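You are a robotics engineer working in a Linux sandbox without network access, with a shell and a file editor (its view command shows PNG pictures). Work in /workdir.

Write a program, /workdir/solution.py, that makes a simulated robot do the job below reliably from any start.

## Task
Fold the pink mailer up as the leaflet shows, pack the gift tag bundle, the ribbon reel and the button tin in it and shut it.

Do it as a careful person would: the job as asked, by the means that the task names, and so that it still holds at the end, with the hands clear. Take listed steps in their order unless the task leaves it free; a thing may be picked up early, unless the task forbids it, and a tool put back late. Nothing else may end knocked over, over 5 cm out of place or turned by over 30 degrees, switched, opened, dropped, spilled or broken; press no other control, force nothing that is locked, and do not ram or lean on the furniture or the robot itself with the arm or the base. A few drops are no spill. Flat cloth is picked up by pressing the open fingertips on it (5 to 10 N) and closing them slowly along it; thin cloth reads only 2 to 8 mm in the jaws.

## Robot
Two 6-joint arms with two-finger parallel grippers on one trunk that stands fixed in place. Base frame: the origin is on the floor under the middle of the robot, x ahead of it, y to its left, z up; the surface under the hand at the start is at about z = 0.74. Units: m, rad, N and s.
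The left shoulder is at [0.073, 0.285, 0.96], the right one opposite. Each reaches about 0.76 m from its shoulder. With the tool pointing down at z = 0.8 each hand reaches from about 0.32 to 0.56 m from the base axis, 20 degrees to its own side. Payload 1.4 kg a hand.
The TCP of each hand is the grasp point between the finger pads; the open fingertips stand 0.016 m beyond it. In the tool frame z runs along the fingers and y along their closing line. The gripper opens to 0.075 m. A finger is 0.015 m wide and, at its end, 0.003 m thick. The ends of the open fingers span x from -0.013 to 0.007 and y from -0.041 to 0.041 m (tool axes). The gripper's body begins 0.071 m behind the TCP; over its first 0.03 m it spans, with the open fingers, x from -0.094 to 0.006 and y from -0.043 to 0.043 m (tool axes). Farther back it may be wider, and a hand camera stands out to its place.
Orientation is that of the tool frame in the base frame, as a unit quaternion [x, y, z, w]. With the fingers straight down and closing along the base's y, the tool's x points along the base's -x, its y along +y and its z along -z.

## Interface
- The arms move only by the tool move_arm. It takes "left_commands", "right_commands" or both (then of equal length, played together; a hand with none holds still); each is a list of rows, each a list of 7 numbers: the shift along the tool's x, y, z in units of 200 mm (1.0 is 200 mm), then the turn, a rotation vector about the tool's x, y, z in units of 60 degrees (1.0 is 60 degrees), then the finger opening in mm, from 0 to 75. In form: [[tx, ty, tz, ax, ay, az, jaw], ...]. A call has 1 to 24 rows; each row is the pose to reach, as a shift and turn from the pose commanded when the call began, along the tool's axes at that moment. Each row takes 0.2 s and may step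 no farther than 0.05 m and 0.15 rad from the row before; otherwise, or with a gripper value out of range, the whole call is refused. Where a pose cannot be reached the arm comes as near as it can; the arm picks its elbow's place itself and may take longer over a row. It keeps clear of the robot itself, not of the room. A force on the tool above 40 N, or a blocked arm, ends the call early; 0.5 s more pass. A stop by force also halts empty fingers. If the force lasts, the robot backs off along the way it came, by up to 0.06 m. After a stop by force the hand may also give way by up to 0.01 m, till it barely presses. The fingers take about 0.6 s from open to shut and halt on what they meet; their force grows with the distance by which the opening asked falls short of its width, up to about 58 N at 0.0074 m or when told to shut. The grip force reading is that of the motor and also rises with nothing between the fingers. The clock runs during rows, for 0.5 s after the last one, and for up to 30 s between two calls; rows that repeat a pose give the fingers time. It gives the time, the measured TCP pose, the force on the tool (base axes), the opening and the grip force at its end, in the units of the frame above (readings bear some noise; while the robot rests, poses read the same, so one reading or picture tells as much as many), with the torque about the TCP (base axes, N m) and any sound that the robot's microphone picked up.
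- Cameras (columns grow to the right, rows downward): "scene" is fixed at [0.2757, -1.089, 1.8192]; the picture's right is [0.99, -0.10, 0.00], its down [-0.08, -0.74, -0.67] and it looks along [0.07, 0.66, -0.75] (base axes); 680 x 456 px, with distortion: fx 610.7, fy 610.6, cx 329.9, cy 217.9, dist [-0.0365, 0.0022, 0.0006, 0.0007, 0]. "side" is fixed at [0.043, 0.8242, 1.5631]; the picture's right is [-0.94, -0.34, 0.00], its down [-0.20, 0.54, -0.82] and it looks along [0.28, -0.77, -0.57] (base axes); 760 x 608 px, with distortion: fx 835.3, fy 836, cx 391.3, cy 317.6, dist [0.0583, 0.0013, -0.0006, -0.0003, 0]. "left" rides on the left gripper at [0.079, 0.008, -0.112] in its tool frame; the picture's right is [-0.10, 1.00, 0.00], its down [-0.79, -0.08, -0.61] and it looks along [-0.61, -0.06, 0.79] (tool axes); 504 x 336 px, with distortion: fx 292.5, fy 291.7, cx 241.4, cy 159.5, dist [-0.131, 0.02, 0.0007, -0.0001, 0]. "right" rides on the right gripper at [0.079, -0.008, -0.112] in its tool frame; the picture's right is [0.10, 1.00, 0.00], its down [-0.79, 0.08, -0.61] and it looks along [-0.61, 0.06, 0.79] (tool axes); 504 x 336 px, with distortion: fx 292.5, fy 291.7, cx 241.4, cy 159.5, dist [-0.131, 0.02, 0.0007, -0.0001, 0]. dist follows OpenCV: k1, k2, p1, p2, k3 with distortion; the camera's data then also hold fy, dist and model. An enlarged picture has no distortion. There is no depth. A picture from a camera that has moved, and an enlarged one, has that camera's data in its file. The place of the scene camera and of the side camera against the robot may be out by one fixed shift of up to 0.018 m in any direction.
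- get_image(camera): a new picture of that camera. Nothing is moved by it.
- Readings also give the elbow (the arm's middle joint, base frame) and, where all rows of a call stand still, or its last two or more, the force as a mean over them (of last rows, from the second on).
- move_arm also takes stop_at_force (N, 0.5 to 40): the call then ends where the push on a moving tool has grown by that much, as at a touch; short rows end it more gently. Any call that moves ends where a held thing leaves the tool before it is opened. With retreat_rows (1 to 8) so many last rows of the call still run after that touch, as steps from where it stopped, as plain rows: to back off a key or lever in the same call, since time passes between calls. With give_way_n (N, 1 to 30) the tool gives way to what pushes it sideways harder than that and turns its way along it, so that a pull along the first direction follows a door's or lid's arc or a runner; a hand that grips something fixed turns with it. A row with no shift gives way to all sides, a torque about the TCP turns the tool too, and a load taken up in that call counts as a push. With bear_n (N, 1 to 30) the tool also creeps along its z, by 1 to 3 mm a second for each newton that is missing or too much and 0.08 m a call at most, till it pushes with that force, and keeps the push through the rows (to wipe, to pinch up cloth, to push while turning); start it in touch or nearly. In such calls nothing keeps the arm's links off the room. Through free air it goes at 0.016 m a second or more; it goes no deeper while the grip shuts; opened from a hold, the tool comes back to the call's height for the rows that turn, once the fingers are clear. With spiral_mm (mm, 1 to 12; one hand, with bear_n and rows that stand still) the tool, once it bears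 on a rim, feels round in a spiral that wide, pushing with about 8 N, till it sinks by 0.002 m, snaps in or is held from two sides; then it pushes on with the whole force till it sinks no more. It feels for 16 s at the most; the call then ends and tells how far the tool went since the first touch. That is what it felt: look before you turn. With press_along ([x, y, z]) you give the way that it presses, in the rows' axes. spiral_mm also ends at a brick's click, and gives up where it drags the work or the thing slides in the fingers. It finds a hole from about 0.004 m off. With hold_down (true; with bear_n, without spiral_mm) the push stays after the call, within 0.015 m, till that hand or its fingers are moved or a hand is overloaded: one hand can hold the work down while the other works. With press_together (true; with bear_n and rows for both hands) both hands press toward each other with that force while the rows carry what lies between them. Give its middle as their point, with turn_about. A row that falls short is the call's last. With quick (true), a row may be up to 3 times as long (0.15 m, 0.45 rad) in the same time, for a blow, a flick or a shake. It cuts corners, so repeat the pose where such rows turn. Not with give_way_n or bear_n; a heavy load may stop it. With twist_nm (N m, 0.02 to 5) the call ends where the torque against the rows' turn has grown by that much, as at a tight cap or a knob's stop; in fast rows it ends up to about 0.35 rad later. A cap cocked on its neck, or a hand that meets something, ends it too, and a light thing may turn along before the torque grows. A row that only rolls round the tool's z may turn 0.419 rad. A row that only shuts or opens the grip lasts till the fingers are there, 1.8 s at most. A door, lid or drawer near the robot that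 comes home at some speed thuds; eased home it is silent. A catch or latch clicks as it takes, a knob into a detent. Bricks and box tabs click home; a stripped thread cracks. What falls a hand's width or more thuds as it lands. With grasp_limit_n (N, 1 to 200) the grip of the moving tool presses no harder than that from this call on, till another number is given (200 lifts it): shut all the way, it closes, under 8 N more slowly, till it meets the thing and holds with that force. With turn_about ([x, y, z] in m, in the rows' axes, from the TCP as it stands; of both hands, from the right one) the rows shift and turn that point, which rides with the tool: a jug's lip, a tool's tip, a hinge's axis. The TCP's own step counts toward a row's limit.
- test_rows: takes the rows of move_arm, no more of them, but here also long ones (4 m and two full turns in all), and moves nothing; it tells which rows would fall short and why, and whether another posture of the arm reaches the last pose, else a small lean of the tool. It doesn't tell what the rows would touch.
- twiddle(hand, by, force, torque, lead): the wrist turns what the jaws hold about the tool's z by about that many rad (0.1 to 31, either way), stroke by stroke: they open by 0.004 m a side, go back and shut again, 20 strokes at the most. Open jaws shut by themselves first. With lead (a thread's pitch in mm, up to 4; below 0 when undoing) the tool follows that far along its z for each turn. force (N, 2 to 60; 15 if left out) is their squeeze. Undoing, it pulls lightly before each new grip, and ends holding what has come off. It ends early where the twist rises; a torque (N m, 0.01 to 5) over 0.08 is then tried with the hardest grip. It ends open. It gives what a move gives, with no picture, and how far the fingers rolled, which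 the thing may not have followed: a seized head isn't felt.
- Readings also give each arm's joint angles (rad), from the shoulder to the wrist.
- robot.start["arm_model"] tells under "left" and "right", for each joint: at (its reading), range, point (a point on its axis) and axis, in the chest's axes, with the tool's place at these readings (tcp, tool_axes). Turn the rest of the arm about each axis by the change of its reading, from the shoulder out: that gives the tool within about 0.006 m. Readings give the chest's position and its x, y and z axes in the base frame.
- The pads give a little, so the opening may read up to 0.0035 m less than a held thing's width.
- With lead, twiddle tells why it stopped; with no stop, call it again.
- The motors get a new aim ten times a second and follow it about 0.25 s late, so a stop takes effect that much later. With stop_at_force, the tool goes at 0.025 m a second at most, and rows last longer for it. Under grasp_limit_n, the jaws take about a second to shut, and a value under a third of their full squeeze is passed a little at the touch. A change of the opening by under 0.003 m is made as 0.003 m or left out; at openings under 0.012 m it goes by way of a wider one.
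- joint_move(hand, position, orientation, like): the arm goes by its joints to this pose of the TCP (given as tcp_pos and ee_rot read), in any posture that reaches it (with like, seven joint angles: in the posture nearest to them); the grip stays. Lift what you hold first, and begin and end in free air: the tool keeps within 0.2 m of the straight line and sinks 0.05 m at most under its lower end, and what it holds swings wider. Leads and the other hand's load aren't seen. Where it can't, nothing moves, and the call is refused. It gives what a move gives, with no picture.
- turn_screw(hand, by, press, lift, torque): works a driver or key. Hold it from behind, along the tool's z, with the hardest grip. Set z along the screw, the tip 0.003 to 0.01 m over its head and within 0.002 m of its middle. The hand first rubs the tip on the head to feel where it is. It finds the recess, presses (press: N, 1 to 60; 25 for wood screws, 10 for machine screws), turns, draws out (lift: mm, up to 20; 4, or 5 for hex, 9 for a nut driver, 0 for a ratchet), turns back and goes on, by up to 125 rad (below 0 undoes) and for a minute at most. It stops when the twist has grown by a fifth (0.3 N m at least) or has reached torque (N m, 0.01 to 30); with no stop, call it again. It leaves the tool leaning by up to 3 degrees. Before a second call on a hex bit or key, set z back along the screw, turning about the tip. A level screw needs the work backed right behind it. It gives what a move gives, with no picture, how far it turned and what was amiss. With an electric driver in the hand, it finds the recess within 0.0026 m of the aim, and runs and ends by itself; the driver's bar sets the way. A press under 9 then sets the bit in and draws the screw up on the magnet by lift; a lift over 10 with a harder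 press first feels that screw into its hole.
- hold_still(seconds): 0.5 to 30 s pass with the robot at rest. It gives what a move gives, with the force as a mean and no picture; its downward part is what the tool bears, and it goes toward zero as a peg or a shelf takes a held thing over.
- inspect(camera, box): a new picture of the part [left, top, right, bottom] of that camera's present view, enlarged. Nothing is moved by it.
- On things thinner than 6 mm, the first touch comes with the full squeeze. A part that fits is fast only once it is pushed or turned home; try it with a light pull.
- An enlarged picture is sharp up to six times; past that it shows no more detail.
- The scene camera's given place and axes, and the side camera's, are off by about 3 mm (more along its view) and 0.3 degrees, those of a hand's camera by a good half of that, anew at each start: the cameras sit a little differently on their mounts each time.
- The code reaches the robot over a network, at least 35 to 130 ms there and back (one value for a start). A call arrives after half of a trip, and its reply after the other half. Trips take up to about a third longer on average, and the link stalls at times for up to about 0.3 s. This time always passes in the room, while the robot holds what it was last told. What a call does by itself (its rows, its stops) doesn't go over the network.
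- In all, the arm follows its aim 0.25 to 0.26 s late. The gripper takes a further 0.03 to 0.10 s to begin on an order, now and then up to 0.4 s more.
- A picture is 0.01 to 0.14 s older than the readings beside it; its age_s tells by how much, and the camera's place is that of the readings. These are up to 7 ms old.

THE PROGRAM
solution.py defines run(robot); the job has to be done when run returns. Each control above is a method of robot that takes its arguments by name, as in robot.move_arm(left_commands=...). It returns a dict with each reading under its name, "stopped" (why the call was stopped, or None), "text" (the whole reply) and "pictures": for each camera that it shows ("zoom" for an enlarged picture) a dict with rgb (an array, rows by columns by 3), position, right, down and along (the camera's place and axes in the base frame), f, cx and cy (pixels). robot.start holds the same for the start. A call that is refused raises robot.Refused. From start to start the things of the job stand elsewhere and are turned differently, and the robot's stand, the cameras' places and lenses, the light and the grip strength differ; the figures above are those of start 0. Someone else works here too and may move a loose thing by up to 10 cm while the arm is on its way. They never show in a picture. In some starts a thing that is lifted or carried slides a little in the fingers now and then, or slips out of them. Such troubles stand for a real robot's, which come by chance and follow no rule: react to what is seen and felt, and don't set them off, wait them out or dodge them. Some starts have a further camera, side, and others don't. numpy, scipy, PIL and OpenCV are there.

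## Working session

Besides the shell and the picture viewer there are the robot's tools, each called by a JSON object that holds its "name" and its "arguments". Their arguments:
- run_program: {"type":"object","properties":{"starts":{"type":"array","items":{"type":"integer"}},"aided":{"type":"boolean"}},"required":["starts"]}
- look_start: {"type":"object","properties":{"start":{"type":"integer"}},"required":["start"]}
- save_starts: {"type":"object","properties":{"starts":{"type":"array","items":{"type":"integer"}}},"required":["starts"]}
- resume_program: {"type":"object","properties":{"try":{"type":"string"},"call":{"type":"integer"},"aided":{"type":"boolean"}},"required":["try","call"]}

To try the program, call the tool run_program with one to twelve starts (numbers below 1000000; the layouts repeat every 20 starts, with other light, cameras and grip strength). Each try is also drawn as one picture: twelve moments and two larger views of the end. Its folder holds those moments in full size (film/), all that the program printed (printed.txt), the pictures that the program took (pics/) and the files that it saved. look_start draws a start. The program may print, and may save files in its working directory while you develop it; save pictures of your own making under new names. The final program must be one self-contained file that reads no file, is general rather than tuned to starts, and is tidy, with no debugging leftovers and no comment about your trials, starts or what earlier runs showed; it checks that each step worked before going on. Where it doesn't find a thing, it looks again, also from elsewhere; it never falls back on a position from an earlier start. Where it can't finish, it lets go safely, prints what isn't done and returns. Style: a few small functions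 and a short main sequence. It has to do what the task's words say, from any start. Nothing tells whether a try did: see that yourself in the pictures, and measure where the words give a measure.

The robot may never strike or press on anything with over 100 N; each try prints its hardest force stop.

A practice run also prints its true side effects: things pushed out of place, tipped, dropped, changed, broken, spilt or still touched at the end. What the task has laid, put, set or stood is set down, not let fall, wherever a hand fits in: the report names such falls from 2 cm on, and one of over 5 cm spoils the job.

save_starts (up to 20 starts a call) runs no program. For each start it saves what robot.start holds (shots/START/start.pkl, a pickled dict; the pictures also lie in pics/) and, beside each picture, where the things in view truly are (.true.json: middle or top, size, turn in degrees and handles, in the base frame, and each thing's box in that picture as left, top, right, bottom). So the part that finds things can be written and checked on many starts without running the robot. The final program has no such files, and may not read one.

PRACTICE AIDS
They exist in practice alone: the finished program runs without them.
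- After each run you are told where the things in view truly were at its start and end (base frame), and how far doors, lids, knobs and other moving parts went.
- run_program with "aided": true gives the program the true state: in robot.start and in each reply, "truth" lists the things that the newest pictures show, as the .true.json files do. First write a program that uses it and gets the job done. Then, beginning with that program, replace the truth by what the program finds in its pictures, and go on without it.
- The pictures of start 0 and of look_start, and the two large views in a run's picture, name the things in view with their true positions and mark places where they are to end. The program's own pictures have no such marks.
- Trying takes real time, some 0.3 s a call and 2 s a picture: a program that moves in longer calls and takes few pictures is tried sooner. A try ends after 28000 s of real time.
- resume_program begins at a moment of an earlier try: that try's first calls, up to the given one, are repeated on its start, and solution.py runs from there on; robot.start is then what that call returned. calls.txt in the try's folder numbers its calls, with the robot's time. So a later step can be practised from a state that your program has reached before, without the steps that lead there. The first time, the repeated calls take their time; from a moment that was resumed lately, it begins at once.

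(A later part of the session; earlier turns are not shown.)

```bash
cd /workdir; grep -n "put_in\|covered\|thing" runs/099_start211/log.txt | head -40; cat dev/items.py; cat dev/x1.py; cat dev/dbg.py
```

```text
3:  26 thing find tag 0.90 (520.0 270.0 -171.0) (522.0 272.0 -171) z8
4:  26 thing find reel 0.90 (518.0 -429.0 0.0) (521.0 -421.0 140) z8
5:  26 thing find tin 0.94 (305.0 -316.0 0.0) (308.0 -310.0 10) z8
6:  28 thing sight tag 0.93 (523.0 264.0 -171.0) (522.0 272.0 -171) z8
7:  40 thing find tag 0.91 (470.0 339.0 -171.0) (475.0 340.0 -170) z8
8:  40 thing find reel 0.91 (518.0 -429.0 0.0) (521.0 -421.0 140) z8
9:  40 thing find tin 0.94 (305.0 -316.0 0.0) (308.0 -310.0 10) z8
55: 231 STOP lock_tab/roll stopped in row 6 (right hand): the held thing left the tool;
56: 232 STOP lock_tab/roll stopped in row 1 (right hand): the held thing left the tool;
82: 274 STOP lock_tab/roll stopped in row 6 (left hand): the held thing left the tool; 
99: 292 CK ck4_292 pack the things t=463
103: 312 thing find tag 0.92 (475.0 337.0 -171.0) (475.0 340.0 -170) z8
104: 312 thing find reel 0.91 (519.0 -428.0 0.0) (521.0 -421.0 140) z8
105: 312 thing find tin 0.94 (306.0 -315.0 0.0) (308.0 -310.0 10) z8
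106: 314 thing sight tag 0.85 (480.0 338.0 -171.0) (475.0 340.0 -170) z8
107: 321 ~put_in:1598 L (-12 -3 77) e(-2 -3 -3) F(-5 1 2) w35.7
108: 322 ~put_in:1598 L (-13 0 78) e(-3 0 -2) F(-1 1 -5) w35.7
109: 323 ~put_in:1598 L (-10 1 80) e(-0 1 -0) F(-0 1 -3) w35.7
110: 324 ~put_in:1598 L (-2 1 29) e(2 1 2) F(-2 -0 4) w35.7
111: 325 ~put_in:1598 L (-5 -0 27) e(-1 -0 0) F(-2 -0 2) w35.7
112: 326 ~put_in:1600 L (-1 -0 15) e(1 -0 4) F(-4 0 4) w35.7
113: 327 ~put_in:1600 L (1 -0 15) e(3 -0 4) F(-4 1 6) w35.7
114: 328 ~put_in:1600 L (0 -0 15) e(2 -0 3) F(-5 -1 6) w35.7
115: 329 ~put_in:1605 L (1 -0 16) e(1 -0 1) F(-2 -0 -1) w35.7
116: 330 ~put_in:1605 L (1 -1 16) e(1 -1 1) F(-1 -0 -0) w42.8
117: 331 ~put_in:1606 L (-31 204 80) e(-1 -1 -0) F(-8 -5 0) w42.8
119: 338 covered 2108 tag(-14 -0 11) reel(347 -266 8) tin(113 -318 8)
121: 344 thing find reel 0.90 (519.0 -428.0 0.0) (521.0 -421.0 140) z8
122: 344 thing find tin 0.94 (306.0 -315.0 0.0) (308.0 -310.0 10) z8
123: 346 thing sight reel 0.93 (518.0 -433.0 0.0) (521.0 -421.0 140) z8
124: 352 ~put_in:1598 R (-9 40 79) e(1 0 -1) F(-1 -11 -0) w48.8
125: 353 ~put_in:1598 R (-6 66 24) e(-2 -2 -3) F(-2 -12 1) w49.0
126: 354 ~put_in:1598 R (-3 66 27) e(1 -2 -0) F(-1 -2 -3) w49.0
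127: 355 ~put_in:1598 R (-5 70 28) e(-1 2 1) F(1 0 -2) w49.0
128: 356 ~put_in:1600 R (-4 58 11) e(-2 5 3) F(0 11 -0) w49.0
129: 357 ~put_in:1600 R (-3 57 11) e(-1 4 3) F(0 12 -1) w49.0
130: 358 ~put_in:1600 R (-3 56 9) e(-1 3 1) F(-3 -5 3) w49.0
131: 359 ~put_in:1605 R (-4 48 10) e(-1 1 1) F(-1 -8 1) w49.0
132: 360 ~put_in:1605 R (-4 49 10) e(-1 1 1) F(-1 -1 -0) w56.0
133: 362 ~put_in:1606 R (68 -214 78) e(-2 -1 -2) F(-5 -4 -0) w56.0


def disc(r):
    return [r * np.array([np.cos(a), np.sin(a)]) for a in np.arange(32) * np.pi / 16]


# Per thing: its width in the jaws, and its parts from the foot up: outline (mm), colour, and from which depth to which (0 is the top, 8 the foot).
TALL = 0.016
GREY = (140, 142, 145)
TAGS = 'gift tag bundle'
LABEL, BAND = mirrored([(-33, 11), (-24, 18.5), (33, 18.5)]), mirrored([(-8, 18.5), (21, 18.5)])
THINGS = {
    TAGS: (37, [(LABEL, (65, 85, 60), 8, 1), (BAND, (100, 72, 40), 8, 1), (LABEL, (135, 172, 135), 0, 0), (BAND, (210, 168, 105), 0, 0)]),
    'ribbon reel': (50, [(disc(25), (130, 125, 115), 8, 8), (disc(22.5), (100, 35, 40), 7, 1), (disc(25), (215, 212, 200), 1, 0), (disc(21), (228, 198, 198), 0, 0)]),
    'button tin': (48, [(disc(24), (40, 70, 110), 8, 1), (disc(24), (70, 118, 178), 0, 0), (disc(17), (205, 200, 185), 0, 0)])}


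def contrasts(rgb):
    r, g, b = np.moveaxis(np.log(rgb.astype(np.float32) + 25), -1, 0)
    return np.dstack([(r + g + b) / 3, 2 * (r - g), r + g - 2 * b])


def likeness(name, turn, ray, cell):
    """How a thing looks, laid out on the plane of its top, from a camera that sees its foot at the end of this ray; and where to compare."""
    n = int(0.055 / cell)
    image, mask = np.full((6 * n + 3, 6 * n + 3, 3), GREY, np.uint8), np.zeros((6 * n + 3, 6 * n + 3), np.float32)
    for outline, colour, depth in [(o, c, d) for d in range(8, -1, -1) for o, c, low, high in THINGS[name][1] if low >= d >= high]:
        p = np.array(outline) / 1000 @ rot(Z, turn)[:2, :2].T
        p = p + (p + ray[:2]) * depth / 8 * TALL / ray[2]
        p = np.int32((p * 3 / cell + 3 * n + 1)[:, ::-1] * 16)
        cv2.fillPoly(image, [p], colour, shift=4)
        cv2.fillPoly(mask, [p], 1, shift=4)
        cv2.polylines(mask, [p], True, 1, int(0.05 / cell), shift=4)
    image, mask = (cv2.resize(i, None, fx=1 / 3, fy=1 / 3, interpolation=cv2.INTER_AREA) for i in (image, mask))
    return contrasts(cv2.GaussianBlur(image, (0, 0), 0.6)), mask / mask.sum()


def agreement(view, look, weight):
    """The weighted correlation of a look with each part of a view."""
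    def sums(image, kernel):
        return cv2.matchTemplate(np.ascontiguousarray(image), kernel, cv2.TM_CCORR)
    look = look - np.tensordot(weight, look, 2)
    spread = sums((view ** 2).sum(2), weight) - sum(sums(view[..., k], weight) ** 2 for k in range(3))
    return sums(view, look * weight[..., None]) / np.sqrt((spread + 0.002) * ((look ** 2).sum(2) * weight).sum())


def match_thing(cam, name, centre, span, cell, turns, count=1):
    """The spots round centre that look most like a thing: agreement, x, y and turn."""
    xs, ys = (c + np.arange(-s - 0.055, s + 0.055, cell) for c, s in zip(centre, span))
    view = table_map(cam, cam['rgb'], xs, ys, TABLE + TALL)
    view = np.where(np.isnan(view[..., :1]), np.array(GREY) * 0.7, view)
    view = contrasts(cv2.morphologyEx(view, cv2.MORPH_CLOSE, np.ones((3, 3))) if cell < 0.002 else view)
    turns, n = turns if name == TAGS else [0], int(0.055 / cell)
    scores = np.array([agreement(view, *likeness(name, turn, centre - cam['position'], cell)) for turn in turns])
    spots = []
    for _ in range(count):
        k, i, j = np.unravel_index(scores.argmax(), scores.shape)
        spots.append((scores[k, i, j], xs[i + n], ys[j + n], turns[k]))
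        scores[:, max(0, i - n // 2):i + n // 2, max(0, j - n // 2):j + n // 2] = -1
    return spots


def find_thing(cams, name, centre, span, least=0.56):
    """A thing's place as the best of the pictures shows it, or None."""
    found = []
    for cam in cams:
        for _, x, y, turn in match_thing(cam, name, np.array(centre), span, 0.003, range(0, 360, 15), 1 + 4 * (span[1] > 0.1)):
            found += match_thing(cam, name, np.array([x, y, TABLE]), (0.01, 0.01), 0.001, range(turn - 12, turn + 13, 3))
    value, x, y, turn = max(found)
    return pose([x, y, TABLE], rot(Z, turn)) if value > least else None


def covered(cam, B):
    """How many square mm of the tray's floor are covered by things, which are all less red than the card."""
    P = np.stack(np.meshgrid(np.arange(-44, 47, 2), np.arange(-78, 79, 2), 18), -1)[:, :, 0] / 1000
    r, g, _ = sample(cam['rgb'].astype(np.float32), project(cam, app(B, P))).T
    tint = 1 - g / (r + 1)
    return 4 * (tint < 0.65 * np.nanpercentile(tint, 75)).sum()


def lid_angle(cams, B, angles):
    """The widest opening at which all pictures show card where the lid would be."""
    P = np.array([(u, v, 0) for u in (170, 180, 190, 200) for v in range(-78, 79, 6)]) / 1000
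    card = []
    for lid in range(91):
        Q = app(B @ frames({**angles, 'lid': lid})['lid'], P)
        card.append(np.all([sample(cam['hint'], project(cam, Q)[None]) > 0.5 for cam in cams], 0).mean())
    return np.argmax(np.array(card) > 0.85 * max(card))


def find_leaflet(cams):
    """The x of the leaflet's foot: the nearest long, straight rise from the table's grey to white."""
    xs, ys = np.arange(0.45, 0.95, 0.002), np.arange(-0.45, 0.35, 0.005)
    found = []
    for cam in cams:
        white = table_map(cam, cam['rgb'].min(2), xs, ys, TABLE)
        rise = white[8:] / (white[:-8] + 1)
        long = np.flatnonzero(((rise > 1.15) & (white[:-8] > 70)).mean(1) > 0.25)
        found += [xs[long[0] + 7]] if len(long) else []
    if not found:
        raise Failed('the leaflet is not in sight')
    return np.median([x for x in found if x < min(found) + 0.02])
TRACE|={'put_in','fold_side','lower_lid','press_lid','raise_base','fetch','start_lid'}
_pre(Walls,'raise_base');_pre(Walls,'fold_front');_pre(Lid,'start_lid');_pre(Job,'stow')
hook(Lid,'see_lid',lambda r,self:snap(self,'see_lid %d'%self.angles['lid'],('lid','flap','wingL','wingR')))
_shut=Lid.shut
def shut(self):
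    try: _shut(self)
    finally:
        self.rig.robot.hold_still(seconds=5);snap(self,'end',('lid','flap','wingL','wingR','base'))
Lid.shut=shut


# ---------------- dev harness ----------------
import pickle, os, sys, glob, json, time, traceback
np.set_printoptions(suppress=True, linewidth=170, precision=2)
TRUTH={};CLOCK=[0,0]
def log(*a):
    with open('log.txt','a') as f: print('%4d'%CLOCK[1],*a,file=f)
def bp(B): return '(%.1f %.1f %.1f)'%(B[0,3]*1e3,B[1,3]*1e3,heading(B))
def truth_box():
    m=TRUTH.get('pink mailer')
    return pose([*m['centre'][:2],0.74],rot(Z,m['yaw']+90))@pose([-.0513*(1-np.cos(np.radians(m['tilt']))),0,0]) if m else None
def short(n): return ''.join(w[0].upper() if w in('left','right') else w[:2] for w in n.split()[2:] if w not in('wall',))
KEY={'fr':'front','ba':'back','li':'lid','tufl':'flap'}
for t in'LR': KEY.update({t+'frea':'front ear'+t,t+'baea':'back ear'+t,t+'ou':'outer'+t,t+'to':'top'+t,t+'in':'inner'+t,t+'liwi':'wing'+t})
def true_angles():
    o={KEY.get(short(n),n):t['now'] for n,t in TRUTH.items() if 'now' in t and 'mailer' in n}
    if 'pink mailer' in TRUTH: o['base']=TRUTH['pink mailer']['tilt']
    return o
def abbr(h): return h.replace('front ear','fe').replace('back ear','be').replace('outer','o').replace('inner','i').replace('wing','w').replace('top','t')
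def caller(n=2):
    names=[f.name for f in traceback.extract_stack()[:-n] if f.name not in('<lambda>','until','g','w','move','play','_traced','run','<module>','stroke','<listcomp>','<dictcomp>')]
    return '/'.join(names[-2:])
class Count:
    def __init__(s,robot): s.r=robot;s.start=robot.start;s.Refused=robot.Refused
    def __getattr__(s,k):
        f=getattr(s.r,k)
        def g(**kw):
            try: r=f(**kw)
            except s.Refused as e: log('REFUSED',k,e);raise
            CLOCK[1]+=1;CLOCK[0]=r.get('clock',CLOCK[0])
            if k in('get_image','inspect'): TRUTH.update({t['name']:t for t in r.get('truth',[])})
            else:
                s.last=r
                if r.get('stopped'): log('STOP',caller(),r['stopped'][:200 if 'limit' in r['stopped'] else 60])
                for key,v in r.items():
                    if not re.match('stops so|left_|right_|clock|chest|text|truth|stopped|pictures|(left|right) joints',key): log('HEARD',caller(),key,str(v)[:80])
            return r
        return g
OWN=('Arm','Rig','Eyes','Job')
class _P(pickle.Pickler):
    def persistent_id(s,o):
        if isinstance(o,Count): return 'robot'
        if isinstance(o,type) and o.__name__ in OWN: return o.__name__
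    def reducer_override(s,o):
        if type(o).__name__ in OWN: return object.__new__,(type(o),),o.__dict__
        return NotImplemented
def state(r): return [r.get('clock',0)/1000]+[x for s in SIDES for x in (*r[s+'_joint angles'],*r[s+'_tcp_pos'])]
STEP=[0]
def keep(job,label=''):
    c=job.rig.robot
    if not hasattr(c.__dict__.get('last'),'get'): return
    name='ck%d_%d'%(STEP[0],CLOCK[1])
    with open(name+'.pkl','wb') as f: _P(f).dump((job,STEP[0],CLOCK[1]))
    json.dump(state({**c.last,'clock':CLOCK[0]}),open(name+'.json','w'));log('CK',name,label,'t=%.0f'%CLOCK[0])
def take(c):
    me=np.array(state(c.start))
    d,f=min((np.abs(np.array(json.load(open(f)))-me).sum(),f) for f in sorted(glob.glob('/workdir/runs/*/ck*.json'))[::-1])
    class U(pickle.Unpickler):
        def persistent_load(s,k): return c if k=='robot' else globals()[k]
    job,STEP[0],CLOCK[1]=U(open(f[:-4]+'pkl','rb')).load();log('RESUMED',f,'%.4f'%d);job.rig.clicks=0
    return job
def hook(cls,name,after):
    f=getattr(cls,name)
    def w(*a,**k):
        r=f(*a,**k);after(r,*a,**k);return r
    setattr(cls,name,w)
def slim(c): return {**{k:v for k,v in c.items() if k not in('red','hint','rgb')},'jpg':cv2.imencode('.jpg',c['rgb'],[cv2.IMWRITE_JPEG_QUALITY,97,cv2.IMWRITE_JPEG_SAMPLING_FACTOR,0x111111])[1]}
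CAMS=[]
def _close(f):
    def w(self,*a):
        TRUTH.clear();CAMS[:]=f(self,*a);return list(CAMS)
    return w
Eyes.close=_close(Eyes.close)
def measured(r,self,B0,angles,before,loose):
    B,ang=r;Bt,at=truth_box(),true_angles();s='look %s %s'%(caller(),bp(B))
    d=inv(B0)@B
    if gap(B0,B)[0]>.004 or abs(heading(d))>1.5: s+=' moved'+bp(d)
    if Bt is not None:
        if not hasattr(self,'gauge'): self.gauge=B@inv(Bt)
        s+=' err'+bp(inv(self.gauge@Bt)@B)
    for h in ang:
        if loose.get(h,0)>2.5 or abs(ang[h]-at.get(h,ang[h]))>6: s+=' %s=%.0f/%s'%(abbr(h),ang[h],'%.0f'%at[h] if h in at else '?')
    log(s)
    with open('look%04d.pkl'%CLOCK[1],'wb') as f: pickle.dump(dict(cams=[slim(c) for c in CAMS],prior=(B0,dict(angles),dict(before),loose),fit=r,Bt=Bt,at=at,gauge=getattr(self,'gauge',None),who=caller(),things={n:TRUTH.get(n) for n in THINGS}),f)
hook(Eyes,'measure',measured)
def aligned(r,self,B,names):
    Bt=truth_box()
    if Bt is not None: self.gauge=B@inv(Bt)
    log('align',r,bp(B),'true',Bt is not None and bp(Bt),{k:(app(T,self.fixed[k]['position'])-self.fixed[k]['position']).__mul__(1000).round().tolist() for k,T in self.shift.items()})
hook(Eyes,'align',aligned)
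MIS=[]
hook(Eyes,'calibrate',lambda r,self:MIS.__setitem__(slice(None),r))
hook(Eyes,'survey',lambda r,self,*a:log('survey',len(self.places),np.round(MIS,1),[(np.degrees(a.offset).round(1).tolist(),(a.seat*1000).round().tolist()) for a in self.rig.arms]))
_find=find_thing
SCORE=[];_match=match_thing
def match_thing(*a):
    r=_match(*a);SCORE.extend([r[0][0]]*(a[4]<.002));return r
def find_thing(cams,name,*a,**k):
    SCORE.clear()
    T=_find(cams,name,*a,**k);t=TRUTH.get(name)
    if len(cams)==1: pickle.dump(dict(cams=[slim(c) for c in cams],name=name,a=a,k=k,t=t),open('thing%04d.pkl'%CLOCK[1],'wb'))
    log('thing',caller(1).split('/')[0],name.split()[1],'%.2f'%max(SCORE),T is not None and bp(T),t and '(%.1f %.1f %.0f) z%.0f'%(t['centre'][0]*1e3,t['centre'][1]*1e3,t.get('yaw',0),t['centre'][2]*1e3-740))
    return T
def where(job,a,label=''):
    B=job.B;f=lambda v:'(%.0f %.0f %.0f)'%tuple(v);log(label,a.tag,f(app(inv(B),a.tip()[:3,3])*1000),'e'+f(B[:3,:3].T@(a.tip()-a.goal)[:3,3]*1000),'F'+f(B[:3,:3].T@a.force),'w%.1f'%a.width)
hook(Bench,'pinch',lambda r,self,arm,*a:where(self,arm,'pinched '+caller()))
def _pre(cls,name):
    f=getattr(cls,name)
    def w(self,*a,**k):
        keep(self,name);return f(self,*a,**k)
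    setattr(cls,name,w)
for cls,name in((Walls,'fold_back'),(Tray,'fold_side'),(Lid,'fold_wing'),(Lid,'lower_lid')): _pre(cls,name)
UNTIL=[99];TRACE=set();JOB=[]
def _traced(r,self,commands,*a,**k):
    names={f.name:f.lineno for f in traceback.extract_stack()}
    for n in TRACE&set(names):
        for arm in commands:
            if arm is not JOB[0].holder and not {'stand_by','step_aside','lay'}&set(names): where(JOB[0],arm,'~%s:%d'%(n,names[n]))
    for n in set(SNAP)&set(names) if not {'stand_by','settle'}&set(names) else []: snap(JOB[0],n,[h+a.tag*(h in('wing','outer','top','inner')) for a in list(commands)[:1] for h in SNAP[n]])
SNAP={}
hook(Rig,'play',_traced)
def run(robot):
    c=Count(robot);t0=time.time()
    job=take(c) if robot.start.get('clock',0)>1 else Job(c)
    steps=job.steps();end='done';JOB.append(job)
    try:
        while STEP[0]<min(len(steps),UNTIL[0]):
            keep(job,steps[STEP[0]][0]);steps[STEP[0]][1]();STEP[0]+=1
        keep(job,'end')
    except (Failed,robot.Refused) as e:
        end='FAILED %s @ %s'%(e,'/'.join(f.name for f in traceback.extract_tb(e.__traceback__)[1:] if f.name not in('<lambda>','until','w')))
    except Exception: end='CRASH '+traceback.format_exc()[-500:]
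    TRUTH.clear()
    for k in job.eyes.fixed: c.get_image(camera=k)
    log(end,'t=%.0f real=%.0f'%(CLOCK[0],time.time()-t0),' '.join('%s=%.0f'%(abbr(h),v) for h,v in true_angles().items()))
    print(end[:200])
def snap(job,label,hinges=(),cam=None):
    TRUTH.clear()
    if isinstance(cam,Arm): job.eyes.hand(cam)
    else: job.eyes.zooms(job.B,job.angles)
    at,Bt=true_angles(),truth_box()
    log('snap',label,' '.join('%s=%.0f'%(abbr(h),at.get(h,np.nan)) for h in hinges),Bt is not None and bp(inv(job.B)@job.eyes.gauge@Bt))
_cov=covered
def covered(cam,B):
    r=_cov(cam,B);log('covered',r,*['%s(%.0f %.0f %.0f)'%(n.split()[1],*app(inv(truth_box()),TRUTH[n]['centre'])*1000) for n in THINGS if n in TRUTH and truth_box() is not None]);pickle.dump(dict(cam=slim(cam),B=B),open('cover%04d.pkl'%CLOCK[1],'wb'));return r
```

```bash
cd /workdir/dev; cat core.py
```

```text
import re
from contextlib import suppress
import numpy as np
import cv2
from scipy.optimize import least_squares

X, Y, Z = np.eye(3)
SIDES = ('left', 'right')
DOWN = np.diag([-1., 1, -1])


def unit(v):
    v = np.asarray(v, float)
    return v / np.linalg.norm(v)


def expm(v):
    return cv2.Rodrigues(np.asarray(v, float))[0]


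def logm(R):
    return cv2.Rodrigues(np.ascontiguousarray(R[:3, :3]))[0].ravel()


def rot(axis, deg):
    return expm(unit(axis) * np.radians(deg))


def pose(p=(0, 0, 0), R=np.eye(3)):
    T = np.eye(4)
    T[:3, :3], T[:3, 3] = R, p
    return T


def inv(T):
    return pose(-T[:3, :3].T @ T[:3, 3], T[:3, :3].T)


def app(T, p):
    return np.asarray(p, float) @ T[:3, :3].T + T[:3, 3]


def about(point, R):
    return pose(point - R @ point, R)


def nudge(x, centre=np.zeros(3)):
    return pose(x[:3]) @ about(centre, expm(x[3:6]))


def blend(A, B, s):
    return pose(A[:3, 3] + s * (B[:3, 3] - A[:3, 3]), A[:3, :3] @ expm(s * logm(inv(A) @ B)))


def gap(A, B):
    return np.linalg.norm(B[:3, 3] - A[:3, 3]), np.linalg.norm(logm(inv(A) @ B))


def heading(T):
    return np.degrees(logm(T)[2])


def spread(poses, step, turn):
    """Places along a list of poses, counted in poses, that lie at most a step and a turn apart."""
    counts = [max(1, int(np.ceil(max(np.divide(gap(A, B), (step, turn))) - 1e-6))) for A, B in zip(poses, poses[1:])]
    return np.concatenate([i + np.arange(1, n + 1) / n for i, n in enumerate(counts)])


def between(poses, s):
    i = min(int(s), len(poses) - 2)
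    return blend(poses[i], poses[i + 1], s - i)


def divide(A, targets, step, turn):
    return [between([A] + targets, s) for s in spread([A] + targets, step, turn)]


def quat_matrix(q):
    q = unit(q)
    return expm(unit(q[:3]) * 2 * np.arccos(np.clip(q[3], -1, 1)))


class Failed(Exception):
    pass


class Halted(Failed):
    pass


JOINTS = [0, 1, 3, 4, 5, 6]
STIFF = np.array([80., 80, 80, 10, 10, 10])
FLEX = np.array([0, 0.04, 0.06, 0.12, 0.12, 0])
BORNE = np.triu(np.ones((4, 4)))[[0, 0, 1, 2, 3, 3]] * [14.4, 9.6, 4.6, 9.3]
TIP = pose([0, 0, 0.016])
MARGIN = np.array([0.08, 0.08, 0.08, 0.15, 0.1, 0.1])


class Arm:
    load = np.zeros(6)

    def __init__(self, start, side):
        m = start['arm_model'][side]
        chest = np.array(start['chest position'])
        self.side, self.tag, self.sign = side, side[0].upper(), 1 if side == 'left' else -1
        self.rest = np.radians([-10 * self.sign, 50, 90, 40, 90, 0])
        self.zero = np.array(m['at'])[JOINTS]
        self.range = np.array(m['range'])[JOINTS]
        self.points = np.array(m['point'])[JOINTS] + chest
        self.axes = np.array([unit(m['axis'][j]) for j in JOINTS])
        self.home = pose(np.array(m['tcp']) + chest, expm(logm(np.array(m['tool_axes']).T)))
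        self.offset, self.seat = np.zeros(6), np.zeros(3)
        self.mount = np.eye(4)
        self.trim = np.zeros((2, 6))
        self.jaw = 1000 * start[side + '_finger_gap']
        self.update(start)
        self.cmd, self.qc = self.read.copy(), self.q.copy()
        self.goal = self.tip()

    def update(self, reply):
        s = self.side
        self.posture = dict(position=reply[s + '_tcp_pos'], orientation=reply[s + '_ee_rot'], like=reply[s + '_joint angles'])
        self.read = pose(reply[s + '_tcp_pos'], quat_matrix(reply[s + '_ee_rot']))
        self.q = np.array(reply[s + '_joint angles'])[JOINTS]
        self.q = (self.q + self.ik(self.read, self.q, limits=False)[0]) / 2
        self.force = np.array(reply[s + '_contact_force'])
        self.width = 1000 * reply[s + '_finger_gap']

    def row(self, T, jaw):
        D = inv(self.cmd) @ T
        return [float(x) for x in (*D[:3, 3] / 0.2, *logm(D) / np.radians(60), np.clip(jaw, 0, 75))]

    def chain(self, q):
        T, P, A = np.eye(4), [], []
        for p, a, d in zip(self.points, self.axes, q - self.zero):
            P.append(app(T, p))
            A.append(T[:3, :3] @ a)
            T = T @ about(p, expm(a * d))
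        return T @ self.home, np.array(P), np.array(A)

    def fk(self, q):
        return self.chain(q)[0]

    def ik(self, T, q, limits=True, tool=np.eye(4), offset=0):
        """Joint angles for a pose; at a joint's end the place is kept and the turn gives."""
        w = np.array([1, 1, 1, .03, .03, .03])
        lo, hi = self.range[:, 0] + MARGIN, self.range[:, 1] - MARGIN
        for _ in range(50):
            C, P, A = self.chain(q + offset)
            C = C @ tool
            e = np.r_[T[:3, 3] - C[:3, 3], logm(T[:3, :3] @ C[:3, :3].T)] * w
            J = np.vstack([np.cross(A, C[:3, 3] - P).T, A.T]) * w[:, None]
            d = np.linalg.solve(J.T @ J + 5e-6 * np.eye(6), J.T @ e)
            if limits:
                J[:, ((q <= lo) & (d < 0)) | ((q >= hi) & (d > 0))] = 0
                d = np.linalg.solve(J.T @ J + 5e-6 * np.eye(6), J.T @ e)
            if np.abs(d).max() < 2e-4:
                break
            q = q + d * min(1, 0.3 / np.abs(d).max())
            if limits:
                q = np.clip(q, lo, hi)
        return q, (np.linalg.norm(e[:3]), np.linalg.norm(e[3:]) / w[3])

    def weight(self, q):
        """The moment of the arm's own weight on each joint."""
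        T, P, A = self.chain(q)
        places = np.array([(P[1] + P[2]) / 2, (P[2] + P[3]) / 2, (P[3] + P[4]) / 2, app(T, [-.044, 0, -.11])])
        d = places - P[:, None]
        return ((A[:, 1:2] * d[..., 0] - A[:, :1] * d[..., 1]) * BORNE).sum(1)

    def bend(self, q):
        return self.offset + FLEX * self.weight(q) / STIFF

    def true(self, q):
        return pose(self.seat) @ self.fk(q + self.bend(q))

    def tip(self, q=None):
        return self.true(self.q if q is None else q) @ TIP

    def solve(self, T, q=None):
        q = self.q if q is None else q
        for _ in range(2):
            q, error = self.ik(pose(-self.seat) @ T, q, tool=TIP, offset=self.bend(q))
        return q, error

    def lag(self, q):
        """How far each joint trails its command, going down and going up; friction grows with the weight borne."""
        width = np.array([0.38, 0.43, 0.4, 1.45, 1.2, 1.05]) + 0.125 * np.abs(self.weight(q)) * [0, 1, 1, 0, 0, 0]
        return np.radians(np.array([-width, width]) + [0, -0.12, -0.14, 0, 0, 0]) + self.trim

    def plan(self, path, push):
        """Joint commands that carry the fingertip along path despite the joints' friction."""
        out, q, at = [], self.q, self.q.copy()
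        for T, F in zip(path, push):
            q, e = self.solve(T, q)
            if e[0] > 0.004 or e[1] > 0.6:
                raise Halted('the %s hand cannot reach %s' % (self.side, T[:3, 3].round(3)))
            s = np.clip((q - at) / np.radians(0.35), -1, 1)
            _, P, A = self.chain(q)
            load = (np.cross(A, T[:3, 3] - self.seat - P) @ F[:3] + A @ F[3:]) / STIFF * 1.12
            lag = self.lag(q)
            at = np.where(np.abs(s) == 1, q, at)
            out.append(q + lag.mean(0) + s * (lag[1] - lag[0]) / 2 + load)
        self.want, self.way, self.load = q, s, F
        return out


class Rig:
    def __init__(self, robot):
        self.robot = robot
        self.arms = [Arm(robot.start, s) for s in SIDES]
        self.clicks = 0

    def note(self, reply):
        for a in self.arms:
            a.update(reply)
        self.clicks += 'click' in str(reply.get('heard'))

    def anchor(self, arm):
        """Makes the pose where a hand stands its commanded pose, which is unknown after a row fell short."""
        arm.cmd, arm.qc = arm.read.copy(), arm.q.copy()
        with suppress(self.robot.Refused):
            self.note(self.robot.joint_move(hand=arm.side, **arm.posture))

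    def play(self, commands, jaws={}, carry=False, **options):
        """Sends joint commands {arm: [q, ...]} of equal length as rows. False: what was carried has slipped."""
        arms, commands = list(commands), {a: np.clip(q, *(a.range + [0.025, -0.025]).T) for a, q in commands.items()}
        todo = [{a: (a.fk(q[i]), jaws[a][i] if a in jaws else a.jaw) for a, q in commands.items()} for i in range(len(commands[arms[0]]))]
        while todo:
            rows, last = [], {a: a.cmd for a in arms}
            for i, aim in enumerate(todo):
                k = max(int(max(np.divide(gap(last[a], aim[a][0]), (0.049, 0.147)))) + 1 for a in arms)
                if len(rows) + k > 24:
                    break
                rows += [(i, {a: (blend(last[a], aim[a][0], (j + 1) / k), aim[a][1]) for a in arms}) for j in range(k)]
                last = {a: aim[a][0] for a in arms}
            reply = self.robot.move_arm(**{a.side + '_commands': [a.row(*r[a]) for _, r in rows] for a in arms}, **options)
            self.note(reply)
            stop = reply['stopped'] or next((k for k in reply if 'out of reach' in k), None)
            done = min(int(re.search(r'row (\d+)', stop + ' row 99')[1]), len(rows)) if stop else len(rows)
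            for a in arms:
                a.cmd, a.jaw = rows[done - 1][1][a]
                a.qc = commands[a][-1]
            todo = todo[rows[done - 1][0] + 1:]
            if stop:
                for a in self.arms:
                    if reply['stopped']:
                        a.cmd, a.qc = a.read.copy(), a.q.copy()
                    elif a in arms:
                        self.anchor(a)
                if carry or 'left the tool' not in stop:
                    for a in arms:
                        a.goal, a.load = a.tip(), np.zeros(6)
                    if 'left the tool' in stop:
                        return False
                    raise Halted('a move was cut short')
                if not todo:
                    return self.play({a: q[-1:] for a, q in commands.items()}, **options)
        for a in arms:
            a.qc = commands[a][-1]
        return True

    def move(self, paths, step=0.035, turn=0.12, jaw={}, push={}, free=False, wait=0, **options):
        """Carries each arm's fingertip through its poses; jaw is an opening or one per pose, push a force on the work."""
        paths = {a: [a.goal] + (p if isinstance(p, list) else [p]) for a, p in paths.items()}
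        places = {a: spread(p, step, turn) for a, p in paths.items()}
        n = max(map(len, places.values()))
        before, commands, jaws = {a: a.q for a in paths}, {}, {}
        for a, p in paths.items():
            s = np.interp(np.linspace(0, 1, n + 1)[1:], np.linspace(0, 1, len(places[a]) + 1), np.r_[0, places[a]])
            dense = [between(p, x) for x in s]
            loads = [a.load] + (push[a] if isinstance(push.get(a), list) else [push.get(a, np.zeros(6))] * (len(p) - 1))
            loads = np.array([np.r_[F, np.zeros(6 - len(F))] for F in loads])
            commands[a] = a.plan(dense, np.array([np.interp(s, range(len(p)), F) for F in loads.T]).T)
            j = jaw.get(a, a.jaw)
            jaws[a] = list(np.interp(s, range(len(p)), [a.jaw, *j])) if np.ndim(j) else [j] * n
            commands[a] += commands[a][-1:] * wait
            jaws[a] += jaws[a][-1:] * wait
        for a, p in paths.items():
            a.goal = p[-1]
        ok = self.play(commands, jaws, **options)
        if ok and free:
            for a in paths:
                for j in np.flatnonzero((np.abs(a.way) == 1) & ((a.q - before[a]) * a.way > np.radians(0.3))):
                    k = int(a.way[j] > 0)
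                    a.trim[k, j] += 0.15 * np.clip(a.qc[j] - a.q[j] - a.lag(a.q)[k, j], -0.01, 0.01)
        return ok

    def jaws(self, arm, opening, rows=2, **options):
        """Opens or shuts a hand where it stands."""
        self.play({arm: [arm.qc] * rows}, {arm: [opening] * rows}, **options)

    def settle(self, arms, tol=0.0015, tries=3):
        for _ in range(tries):
            off = [a for a in arms if gap(a.tip(), a.goal)[0] > tol]
            if not off:
                return
            commands = {}
            for a in off:
                T, P, A = a.chain(a.q + a.offset)
                p = a.tip()[:3, 3]
                J = np.cross(A, p - a.seat - P).T
                held, lag = a.qc - a.q, a.lag(a.q)
                e = a.solve(a.goal)[0] - a.q
                w = np.where(np.abs(e) > np.radians(0.2), 1, 0.05) * np.array([1, .6, .6, 1.5, 2, 0])
                e = w * np.linalg.solve(J @ (J * w).T + 1e-4 * np.eye(3), a.goal[:3, 3] - p).dot(J)
                e *= min(1, 0.025 / np.abs(e).max())
                s = np.sign(e) * (np.abs(e) > np.radians(0.08))
                lead = np.where(s > 0, np.maximum(lag[1], held), np.minimum(lag[0], held))
                aim = np.where(s != 0, a.q + 0.75 * e + lead, a.q + 0.7 * held)
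                commands[a] = [aim - 0.25 * s * np.abs(lead - held), aim]
            self.play(commands)


def project(cam, P):
    V = (np.asarray(P, float) - cam['position']) @ np.array([cam['right'], cam['down'], cam['along']]).T
    x, y = V[..., 0] / V[..., 2], V[..., 1] / V[..., 2]
    if 'dist' in cam:
        k1, k2, p1, p2, k3 = cam['dist']
        r = x * x + y * y
        g = 1 + k1 * r + k2 * r * r + k3 * r ** 3
        x, y = x * g + 2 * p1 * x * y + p2 * (r + 2 * x * x), y * g + p1 * (r + 2 * y * y) + 2 * p2 * x * y
    return np.stack([cam['f'] * x + cam['cx'], cam.get('fy', cam['f']) * y + cam['cy']], -1)
```

```bash
cd /workdir/dev; sed -n 1,330p job.py
```

```text
TRUNK = 0.169


def turned(arm, yaw=0, ahead=0, inward=0):
    """Fingers down, the wide side turned by yaw from ahead to the other arm, then pointing ahead and to the other arm."""
    return rot(-Y, ahead) @ rot(X, -arm.sign * inward) @ rot(Z, -arm.sign * yaw) @ DOWN


def polar(r, deg):
    return r * np.array([np.cos(np.radians(deg)), np.sin(np.radians(deg))])


def lifted(T, z):
    return pose(z * Z) @ T


class Bench:
    """The mailer's place and folds, and the basic moves on it. Places are in mm in the mailer's frame, v toward the arm's own side."""

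    def __init__(self, robot):
        self.rig = Rig(robot)
        self.eyes = Eyes(self.rig)
        self.left, self.right = self.rig.arms
        self.angles, self.seen = dict.fromkeys(PANELS, 0.0), dict.fromkeys(PANELS, 0.0)
        self.free = [name for name in PANELS if not name.startswith(('base', 'top'))]
        self.holder = None

    def at(self, arm, p, yaw=0, ahead=0, inward=0, finger=0):
        """The tool pose that has the fingertips' middle, or a point so many mm along the jaws from it, at p."""
        mirror = np.array([1, arm.sign, 1]) / 1000
        return self.B @ pose(mirror * p, turned(arm, yaw, ahead, inward)) @ pose(-mirror * Y * finger)

    def spot(self, arm, panel, p, **angles):
        """Where a place on the flat blank comes to lie, and the way its panel faces."""
        mirror = np.array([1, arm.sign, 1]) / 1000
        T = frames({**self.angles, **angles})[panel]
        return app(T, mirror * p) / mirror, self.B[:3, :3] @ T[:3, 2]

    def grip(self, arm, panel, p, way, face, **angles):
        """The tool pose with the fingers along a panel's two faces, their tips at its flat place p and pointing this way."""
        z = np.r_[polar(1, way) * [1, arm.sign], 0]
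        y = -face * arm.sign * Z
        return self.B @ frames({**self.angles, **angles})[panel] @ pose(np.array([p[0], p[1] * arm.sign, 1.5]) / 1000, np.c_[np.cross(y, z), y, z])

    def on_front(self, arm, **angles):
        return self.grip(arm, 'front', (-76, 42), -38, -1, **angles)

    def wrench(self, T, force, p):
        """The load at the fingertips of the pose T when the tool pushes with force (mailer's axes) through the point p."""
        F = self.B[:3, :3] @ force
        return np.r_[F, np.cross(app(self.B, np.divide(p, 1000)) - T[:3, 3], F)]

    def other(self, arm):
        return self.left if arm is self.right else self.right

    def stand_by(self, *arms, off=205):
        """Takes free hands beside the mailer, where their cameras see it."""
        poses = {a: self.at(a, (-20, off, 125), 65, 5, 28) for a in arms}
        self.rig.move({a: pose(X * (np.clip(T[0, 3], 0.3, 0.47) - T[0, 3])) @ T for a, T in poses.items()}, jaw={a: 60 for a in arms}, free=True)

    def step_aside(self, *arms):
        self.rig.move({a: pose([0.29, 0.3 * a.sign, 0.95], DOWN) for a in arms}, jaw={a: 70 for a in arms}, free=True, wait=1)

    def hover(self, y, yaw=0):
        """Takes both hands high over the table, so far to their sides, and turns their cameras toward the middle by yaw."""
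        self.rig.move({a: easy(a, np.array([0.33, y * a.sign, 0.97]), -yaw * a.sign) for a in self.rig.arms}, free=True, wait=1)

    def look(self, **loose):
        """Measures the mailer's place and folds; loose tells by how many degrees a hinge may have moved."""
        self.follow()
        self.B, self.angles = self.eyes.measure(self.B, self.angles, self.seen, {**dict.fromkeys(self.free, 2), **loose})
        self.seen = dict(self.angles)
        if self.holder:
            self.held = inv(self.B) @ self.holder.tip()

    def back_off(self, arm):
        """Takes all load off a hand, opens it a little and lifts it, away from the trunk."""
        with suppress(Halted):
            self.rig.move({arm: arm.tip()})
        with suppress(Halted):
            self.rig.jaws(arm, max(arm.width + 8, 20), grasp_limit_n=200)
        for z in (0.02, 0.06):
            with suppress(Halted):
                self.rig.move({arm: pose([0.03 * (arm.goal[0, 3] < 0.26), 0, z * (arm.goal[2, 3] + z < 0.97)]) @ arm.goal}, step=0.04)

    def recover(self):
        """After a move that was cut short, both hands back off and stand by."""
        self.holder = None
        for arm in self.rig.arms:
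            self.back_off(arm)
        self.stand_by(*self.rig.arms)
        for arm in self.rig.arms:
            self.rig.anchor(arm)

    def until(self, done, act, trouble, aim={}, tries=3):
        """Acts until the result is there. After a move that was cut short, it looks how far the folds got toward their aim."""
        for left in range(tries, -1, -1):
            try:
                if done():
                    return
                if left:
                    act()
            except Halted:
                self.recover()
                self.angles.update(aim)
                self.look(**dict.fromkeys(aim, 20))
        raise Failed(trouble)

    def follow(self):
        """Notes how the mailer has moved with the hand that holds it."""
        if self.holder:
            T = self.holder.tip()
            R = rot(Z, heading(T @ inv(self.held)))
            self.B = pose(np.r_[(T[:3, 3] - R @ self.held[:3, 3])[:2], TABLE], R)

    def pinch(self, arm, grip, hinges):
        """Takes a panel by its faces. grip gives the pose that holds it, the pose to shut from, the way out and the opening."""
        for _ in range(3):
            T, around, out, width = grip()
            self.rig.move({arm: [pose(out * d) @ around for d in (0.085, 0.045)]}, jaw={arm: width}, free=True)
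            self.rig.move({arm: around}, step=0.012)
            self.rig.move({arm: T}, jaw={arm: 0}, step=0.003, wait=3, grasp_limit_n=200)
            if 1 < arm.width < 5:
                return
            self.release(arm, out)
            self.stand_by(arm)
            self.look(**hinges)
        raise Failed('the fingers do not get hold of the card')

    def release(self, arm, out):
        self.rig.move({arm: arm.goal}, jaw={arm: 22}, wait=1)
        self.rig.move({arm: [pose(out * d) @ arm.goal for d in (0.04, 0.08)]}, step=0.02)

    def slide(self, arm, B):
        """Slides the mailer over the table by a pinched wall."""
        self.rig.move({arm: [T @ inv(self.B) @ arm.goal for T in divide(self.B, [B], 0.02, 0.1)]})
        self.B = B

    def hold(self, arm, forward=0, turn=0, aside=0):
        """Has this hand hold the mailer by its front wall, turned so before the robot, and the other stand by."""
        if self.holder is not arm or arm.width < 1:
            if heading(self.B) * arm.sign < -25:
                self.hold(self.other(arm))
            self.let_go()
            self.look(front=8, back=8)
            self.pinch(arm, lambda: (self.on_front(arm), self.on_front(arm), Z, 26), {'front': 15})
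            self.angles['front'] = 90
            self.rig.move({arm: self.on_front(arm)})
        elif abs(heading(self.B) - turn) < 8:
            return
        self.slide(arm, pose([self.station + forward, aside, TABLE], rot(Z, turn)))
        self.rig.move({arm: arm.goal}, push={arm: -3 * Z})
        self.holder, self.held = arm, inv(self.B) @ arm.goal
        self.stand_by(self.other(arm))
        self.look(back=8)

    def let_go(self):
        if self.holder:
            self.follow()
            arm, self.holder = self.holder, None
            self.release(arm, unit(Z - arm.goal[:3, 2]))
            self.stand_by(arm)

    def stroke(self, arm, path, forces=None, **options):
        """Pushes along a path with these forces while the hand that holds the mailer bears the opposite load."""
        paths, pushes = {arm: list(path)}, {arm: [np.zeros(3)] * len(path) if forces is None else list(forces)}
        if self.holder:
            T = self.holder.goal
            paths[self.holder] = [T] * len(path)
            pushes[self.holder] = [np.r_[-F - 3 * Z, -np.cross(P[:3, 3] - T[:3, 3], F) * Z] for P, F in zip(path, pushes[arm])]
        self.rig.move(paths, push=pushes, **options)


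class Walls(Bench):
    """From the flat blank to upright front and back walls."""

    def drag(self, target):
        """Slides the flat blank over the table under two fingertips."""
        def spots(T, z):
            return {a: easy(a, app(T, [0.03, 0.125 * a.sign, z]), -65 * a.sign, 4) for a in rig.arms}

        def under_tips():
            left, right = (a.tip()[:3, 3] for a in rig.arms)
            v = unit((left - right) * [1, 1, 0])
            return pose(np.r_[(left + right)[:2] / 2, TABLE], np.c_[np.cross(v, Z), v, Z])
        rig = self.rig
        press = {a: -4 * Z for a in rig.arms}
        rig.move(spots(self.B, 0.05), jaw={a: 0 for a in rig.arms}, free=True)
        self.look()
        rig.move(spots(self.B, 0.03))
        rig.move(spots(self.B, 0.003), step=0.01)
        rig.move(spots(self.B, 0.003), push=press)
        aim, held = self.B, inv(under_tips()) @ self.B
        for _ in range(3):
            if max(np.divide(gap(self.B, target), (0.005, 0.04))) > 1:
                steps = divide(aim, [target @ inv(self.B) @ aim], 0.015, 0.1)
                paths = {a: [spots(T, 0.003)[a] for T in steps] for a in rig.arms}
                rig.move(paths, push={a: press[a] + 1.5 * unit((paths[a][-1] - a.goal)[:3, 3] + 1e-6) for a in rig.arms})
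                aim, self.B = steps[-1], under_tips() @ held
        rig.move({a: [lifted(a.tip(), z) for z in (0.005, 0.07)] for a in rig.arms}, jaw={a: 40 for a in rig.arms})
        self.stand_by(*rig.arms)
        self.look()

    def lay(self, turn, trunk=0):
        """Has the flat blank lie before the robot, turned so, short of the leaflet, and so that its side walls would rise clear of the trunk."""
        def leeway(turn):
            ahead = rot(Z, turn)[0, :2] / 1000
            return trunk - min(ahead @ (-31, v) for v in (-205, 205)), self.foot - max((panel[3] @ ahead).max() for panel in PANELS.values())

        def placed():
            (x, y), (near, far) = self.B[:2, 3], leeway(heading(self.B))
            return max(near, aim - 0.016) < x < min(far + 0.002, aim + 0.012) and abs(y) < 0.025 and abs(heading(self.B) - turn) < 5.5

        def drag():
            # The fingertips creep on the card, so they aim past the place.
            self.drag(pose([aim + 0.008, -0.12 * self.B[1, 3], TABLE], rot(Z, turn + 0.15 * (turn - heading(self.B)))))
        near, far = leeway(turn)
        aim = min(max(far - np.interp(self.foot, (0.56, 0.6), (0.008, 0.016)), (near + far) / 2), self.station + 0.005)
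        try:
            self.until(placed, drag, 'the blank does not slide into place', tries=4)
        except Failed:
            if np.hypot(self.B[0, 3] - aim, self.B[1, 3]) > 0.04:
                raise

    def flip_front(self):
        """Starts the first fold: one fingertip presses on the base, the other takes the front wall's edge and swings it up."""
        def place(z, tilt, width=72):
            return self.at(arm, (-39, v, z), 90, -tilt, 0, width / 2)

        def press(T):
            return self.wrench(T, -17 * Z, (-39, v * arm.sign, 0))
        rig, (arm, v) = self.rig, (self.left, -27) if self.askew else (self.right, 45)
        self.lay(self.askew - 3)
        if self.askew:
            self.step_aside(self.right)
        rig.move({arm: [place(80, -4), place(30, -4)]}, jaw={arm: 72}, free=True)
        self.look()
        rig.move({arm: [place(30, -4), place(16, -4)]})
        rig.settle([arm])
        rig.move({arm: place(2, -4)}, step=0.006)
        rig.move({arm: arm.goal}, push={arm: press(arm.goal)})
        rig.jaws(arm, 0, grasp_limit_n=9)
        path = [place(2, tilt, 62) for tilt in (-2, *range(0, 31, 3))]
        rig.move({arm: path}, push={arm: [press(T) for T in path]}, wait=2, grasp_limit_n=13)
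        rig.jaws(arm, arm.width + 8, 1)
        rig.move({arm: [arm.goal, arm.goal @ pose([0, 0, -0.03]), place(80, 15, 66)]}, step=0.02, grasp_limit_n=200)
        self.stand_by(arm)
        self.angles['front'] = max(self.angles['front'], 10)
        self.look(front=10)

    def raise_base(self, top=75):
        """Starts the back crease: with the back wall pinned, the base is swung up by the front wall's raised edge."""
        def place(u, z):
            v = 25 + 55 * cramped
            return self.at(arm, (u, v, z), 90, np.interp(app(self.B, [u / 1000, -v / 1000, 0])[0], (0.21, 0.23, 0.255), (-13, -5, 10)), 30 + 16 * cramped)

        def pin(z):
            return self.at(other, (90, 40 - self.askew / 5 - 35 * cramped, z), 90, np.interp(self.B[0, 3] + z / 2000, (0.42, 0.52), (0, 20)), 30)

        def behind(back, front=27):
            edge = np.array([51.3, 1.5]) + polar(102.6, 180 - back) + polar(53.4, 180 - back - front) + polar(4.5, 270 - back - front)
            return place(*(edge - polar(12, 180 - max(back + front, 73))))
        rig, (other, arm), cramped = self.rig, self.rig.arms, self.foot < 0.575
        self.lay(self.askew - 3 - 20 * cramped, TRUNK)
        rig.move({other: [pin(100), pin(35)]}, jaw={other: 0}, free=True)
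        rig.move({other: pin(5)}, step=0.006)
        rig.move({other: pin(5)}, push={other: -15 * Z})
        rig.move({arm: [place(-122, 80), place(-120, 25)]}, jaw={arm: 0}, free=True)
        rig.move({arm: place(-117, 7)}, step=0.008)
        rig.settle([arm])
        rig.move({arm: place(-100, 6)}, push={arm: (2.5 + cramped) * self.B[:3, 0]}, step=0.004)
        arc = [behind(a) for a in np.linspace(0, top, 11)]
        rig.move({arm: arc}, push={arm: [f * self.B[:3, 0] for f in np.linspace(2.5 + cramped, 3, 11)]}, step=0.01, wait=8)
        rig.move({arm: [pose(self.B[:3, 0] * -0.012) @ T for T in arc[:3:-1]] + [self.at(arm, (-75, 70, 150), 90, 5, 35)]}, step=0.02)
        rig.move({other: [pin(z) for z in (5, 20, 120)]}, step=0.02)
        self.angles.update(back=38, base=38)
        self.stand_by(other, arm)
        self.look(base=20, back=20, front=8)

    def bend(self, arm, pose_at, start, top, brace):
        """Turns a pinched wall from start to top and back to its new rest; the base bears on the table at brace."""
        def load(a, rest):
            moment = 0.0075 * max(0, min(a - rest, 0.32 * a + 10))
            return self.wrench(pose_at(a), -moment / 0.103 * Z, brace) + self.wrench(pose_at(a), -1.5 * Z, np.multiply(brace, [-1, 1, 1]))
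        up, down = np.linspace(start, top, 12)[1:], np.linspace(top, 90, 6)[1:]
        loads = [load(a, 20) for a in up]
        self.rig.move({arm: [pose_at(a) for a in up]}, push={arm: loads}, wait=10)
        with suppress(Halted):
            self.rig.move({arm: arm.goal}, push={arm: loads[-1] - np.r_[3 * Z, 0, 0, 0]})
        self.rig.robot.hold_still(seconds=15)
        self.rig.move({arm: [pose_at(a) for a in down]}, push={arm: [load(a, 90) for a in down]})

    def fold_front(self):
        """Takes the front wall while the base stands up, lays the base down and folds the wall well past upright."""
        def grip():
            rest = self.angles['front']
            front = max(rest, 78 - self.angles['base'])
            T, mid = self.on_front(arm, front=front), self.on_front(arm, front=(front + 3 * rest) / 4)
            return T, pose(mid[:3, 3], T[:3, :3]), unit(Z - 0.45 * self.B[:3, 0]), 26 + (front - rest) / 2
        arm = self.right
        self.pinch(arm, grip, {'base': 15, 'back': 15, 'front': 15})
        base, start = self.angles['base'], self.B
        front, path = max(self.angles['front'], 78 - base), []
        for s in np.linspace(0, 1, 8)[1:]:
            self.B = blend(start, pose([min(self.station - 0.03, self.foot - 0.22), 0.01, TABLE], rot(Z, -22)), s ** 2)
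            path.append(self.on_front(arm, front=front + s * (90 - front), base=(1 - s) * base))
        self.rig.move({arm: path}, step=0.02)
        self.angles.update({'base': 0, 'front': 90, 'back': 32, 'front earL': -26, 'front earR': -26})
        self.bend(arm, lambda a: self.on_front(arm, front=a), 90, 156, (51, -40, 0))
        self.slide(arm, pose([min(self.station - 0.015, self.foot - 0.18), -0.02, TABLE], rot(Z, 17)))
        self.holder, self.held = arm, inv(self.B) @ arm.goal
        self.stand_by(self.left)
        self.look(back=10, front=4, **{'front earL': 5, 'front earR': 5})

    def fold_back(self):
        """Folds the back wall well past upright by its left ear."""
        def pose_at(back, ear=None):
            ear = np.interp(back, (35, 90, 130, 158), (22, 3, -12, -36)) if ear is None else ear
            return self.grip(arm, 'back earL', (80, 112), -126, 1, **{'back': back, 'back earL': ear})

        def grip():
            T, mid = pose_at(self.angles['back']), pose_at(self.angles['back'], 5)
            return T, pose(mid[:3, 3], T[:3, :3]), unit(-mid[:3, 2] + 0.15 * Z), 28
        arm = self.left
        self.pinch(arm, grip, {'back': 15, 'back earL': 15})
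        self.let_go()
        self.bend(arm, pose_at, self.angles['back'], 158, (-51, 90, 0))
        self.release(arm, -arm.goal[:3, 2])
```

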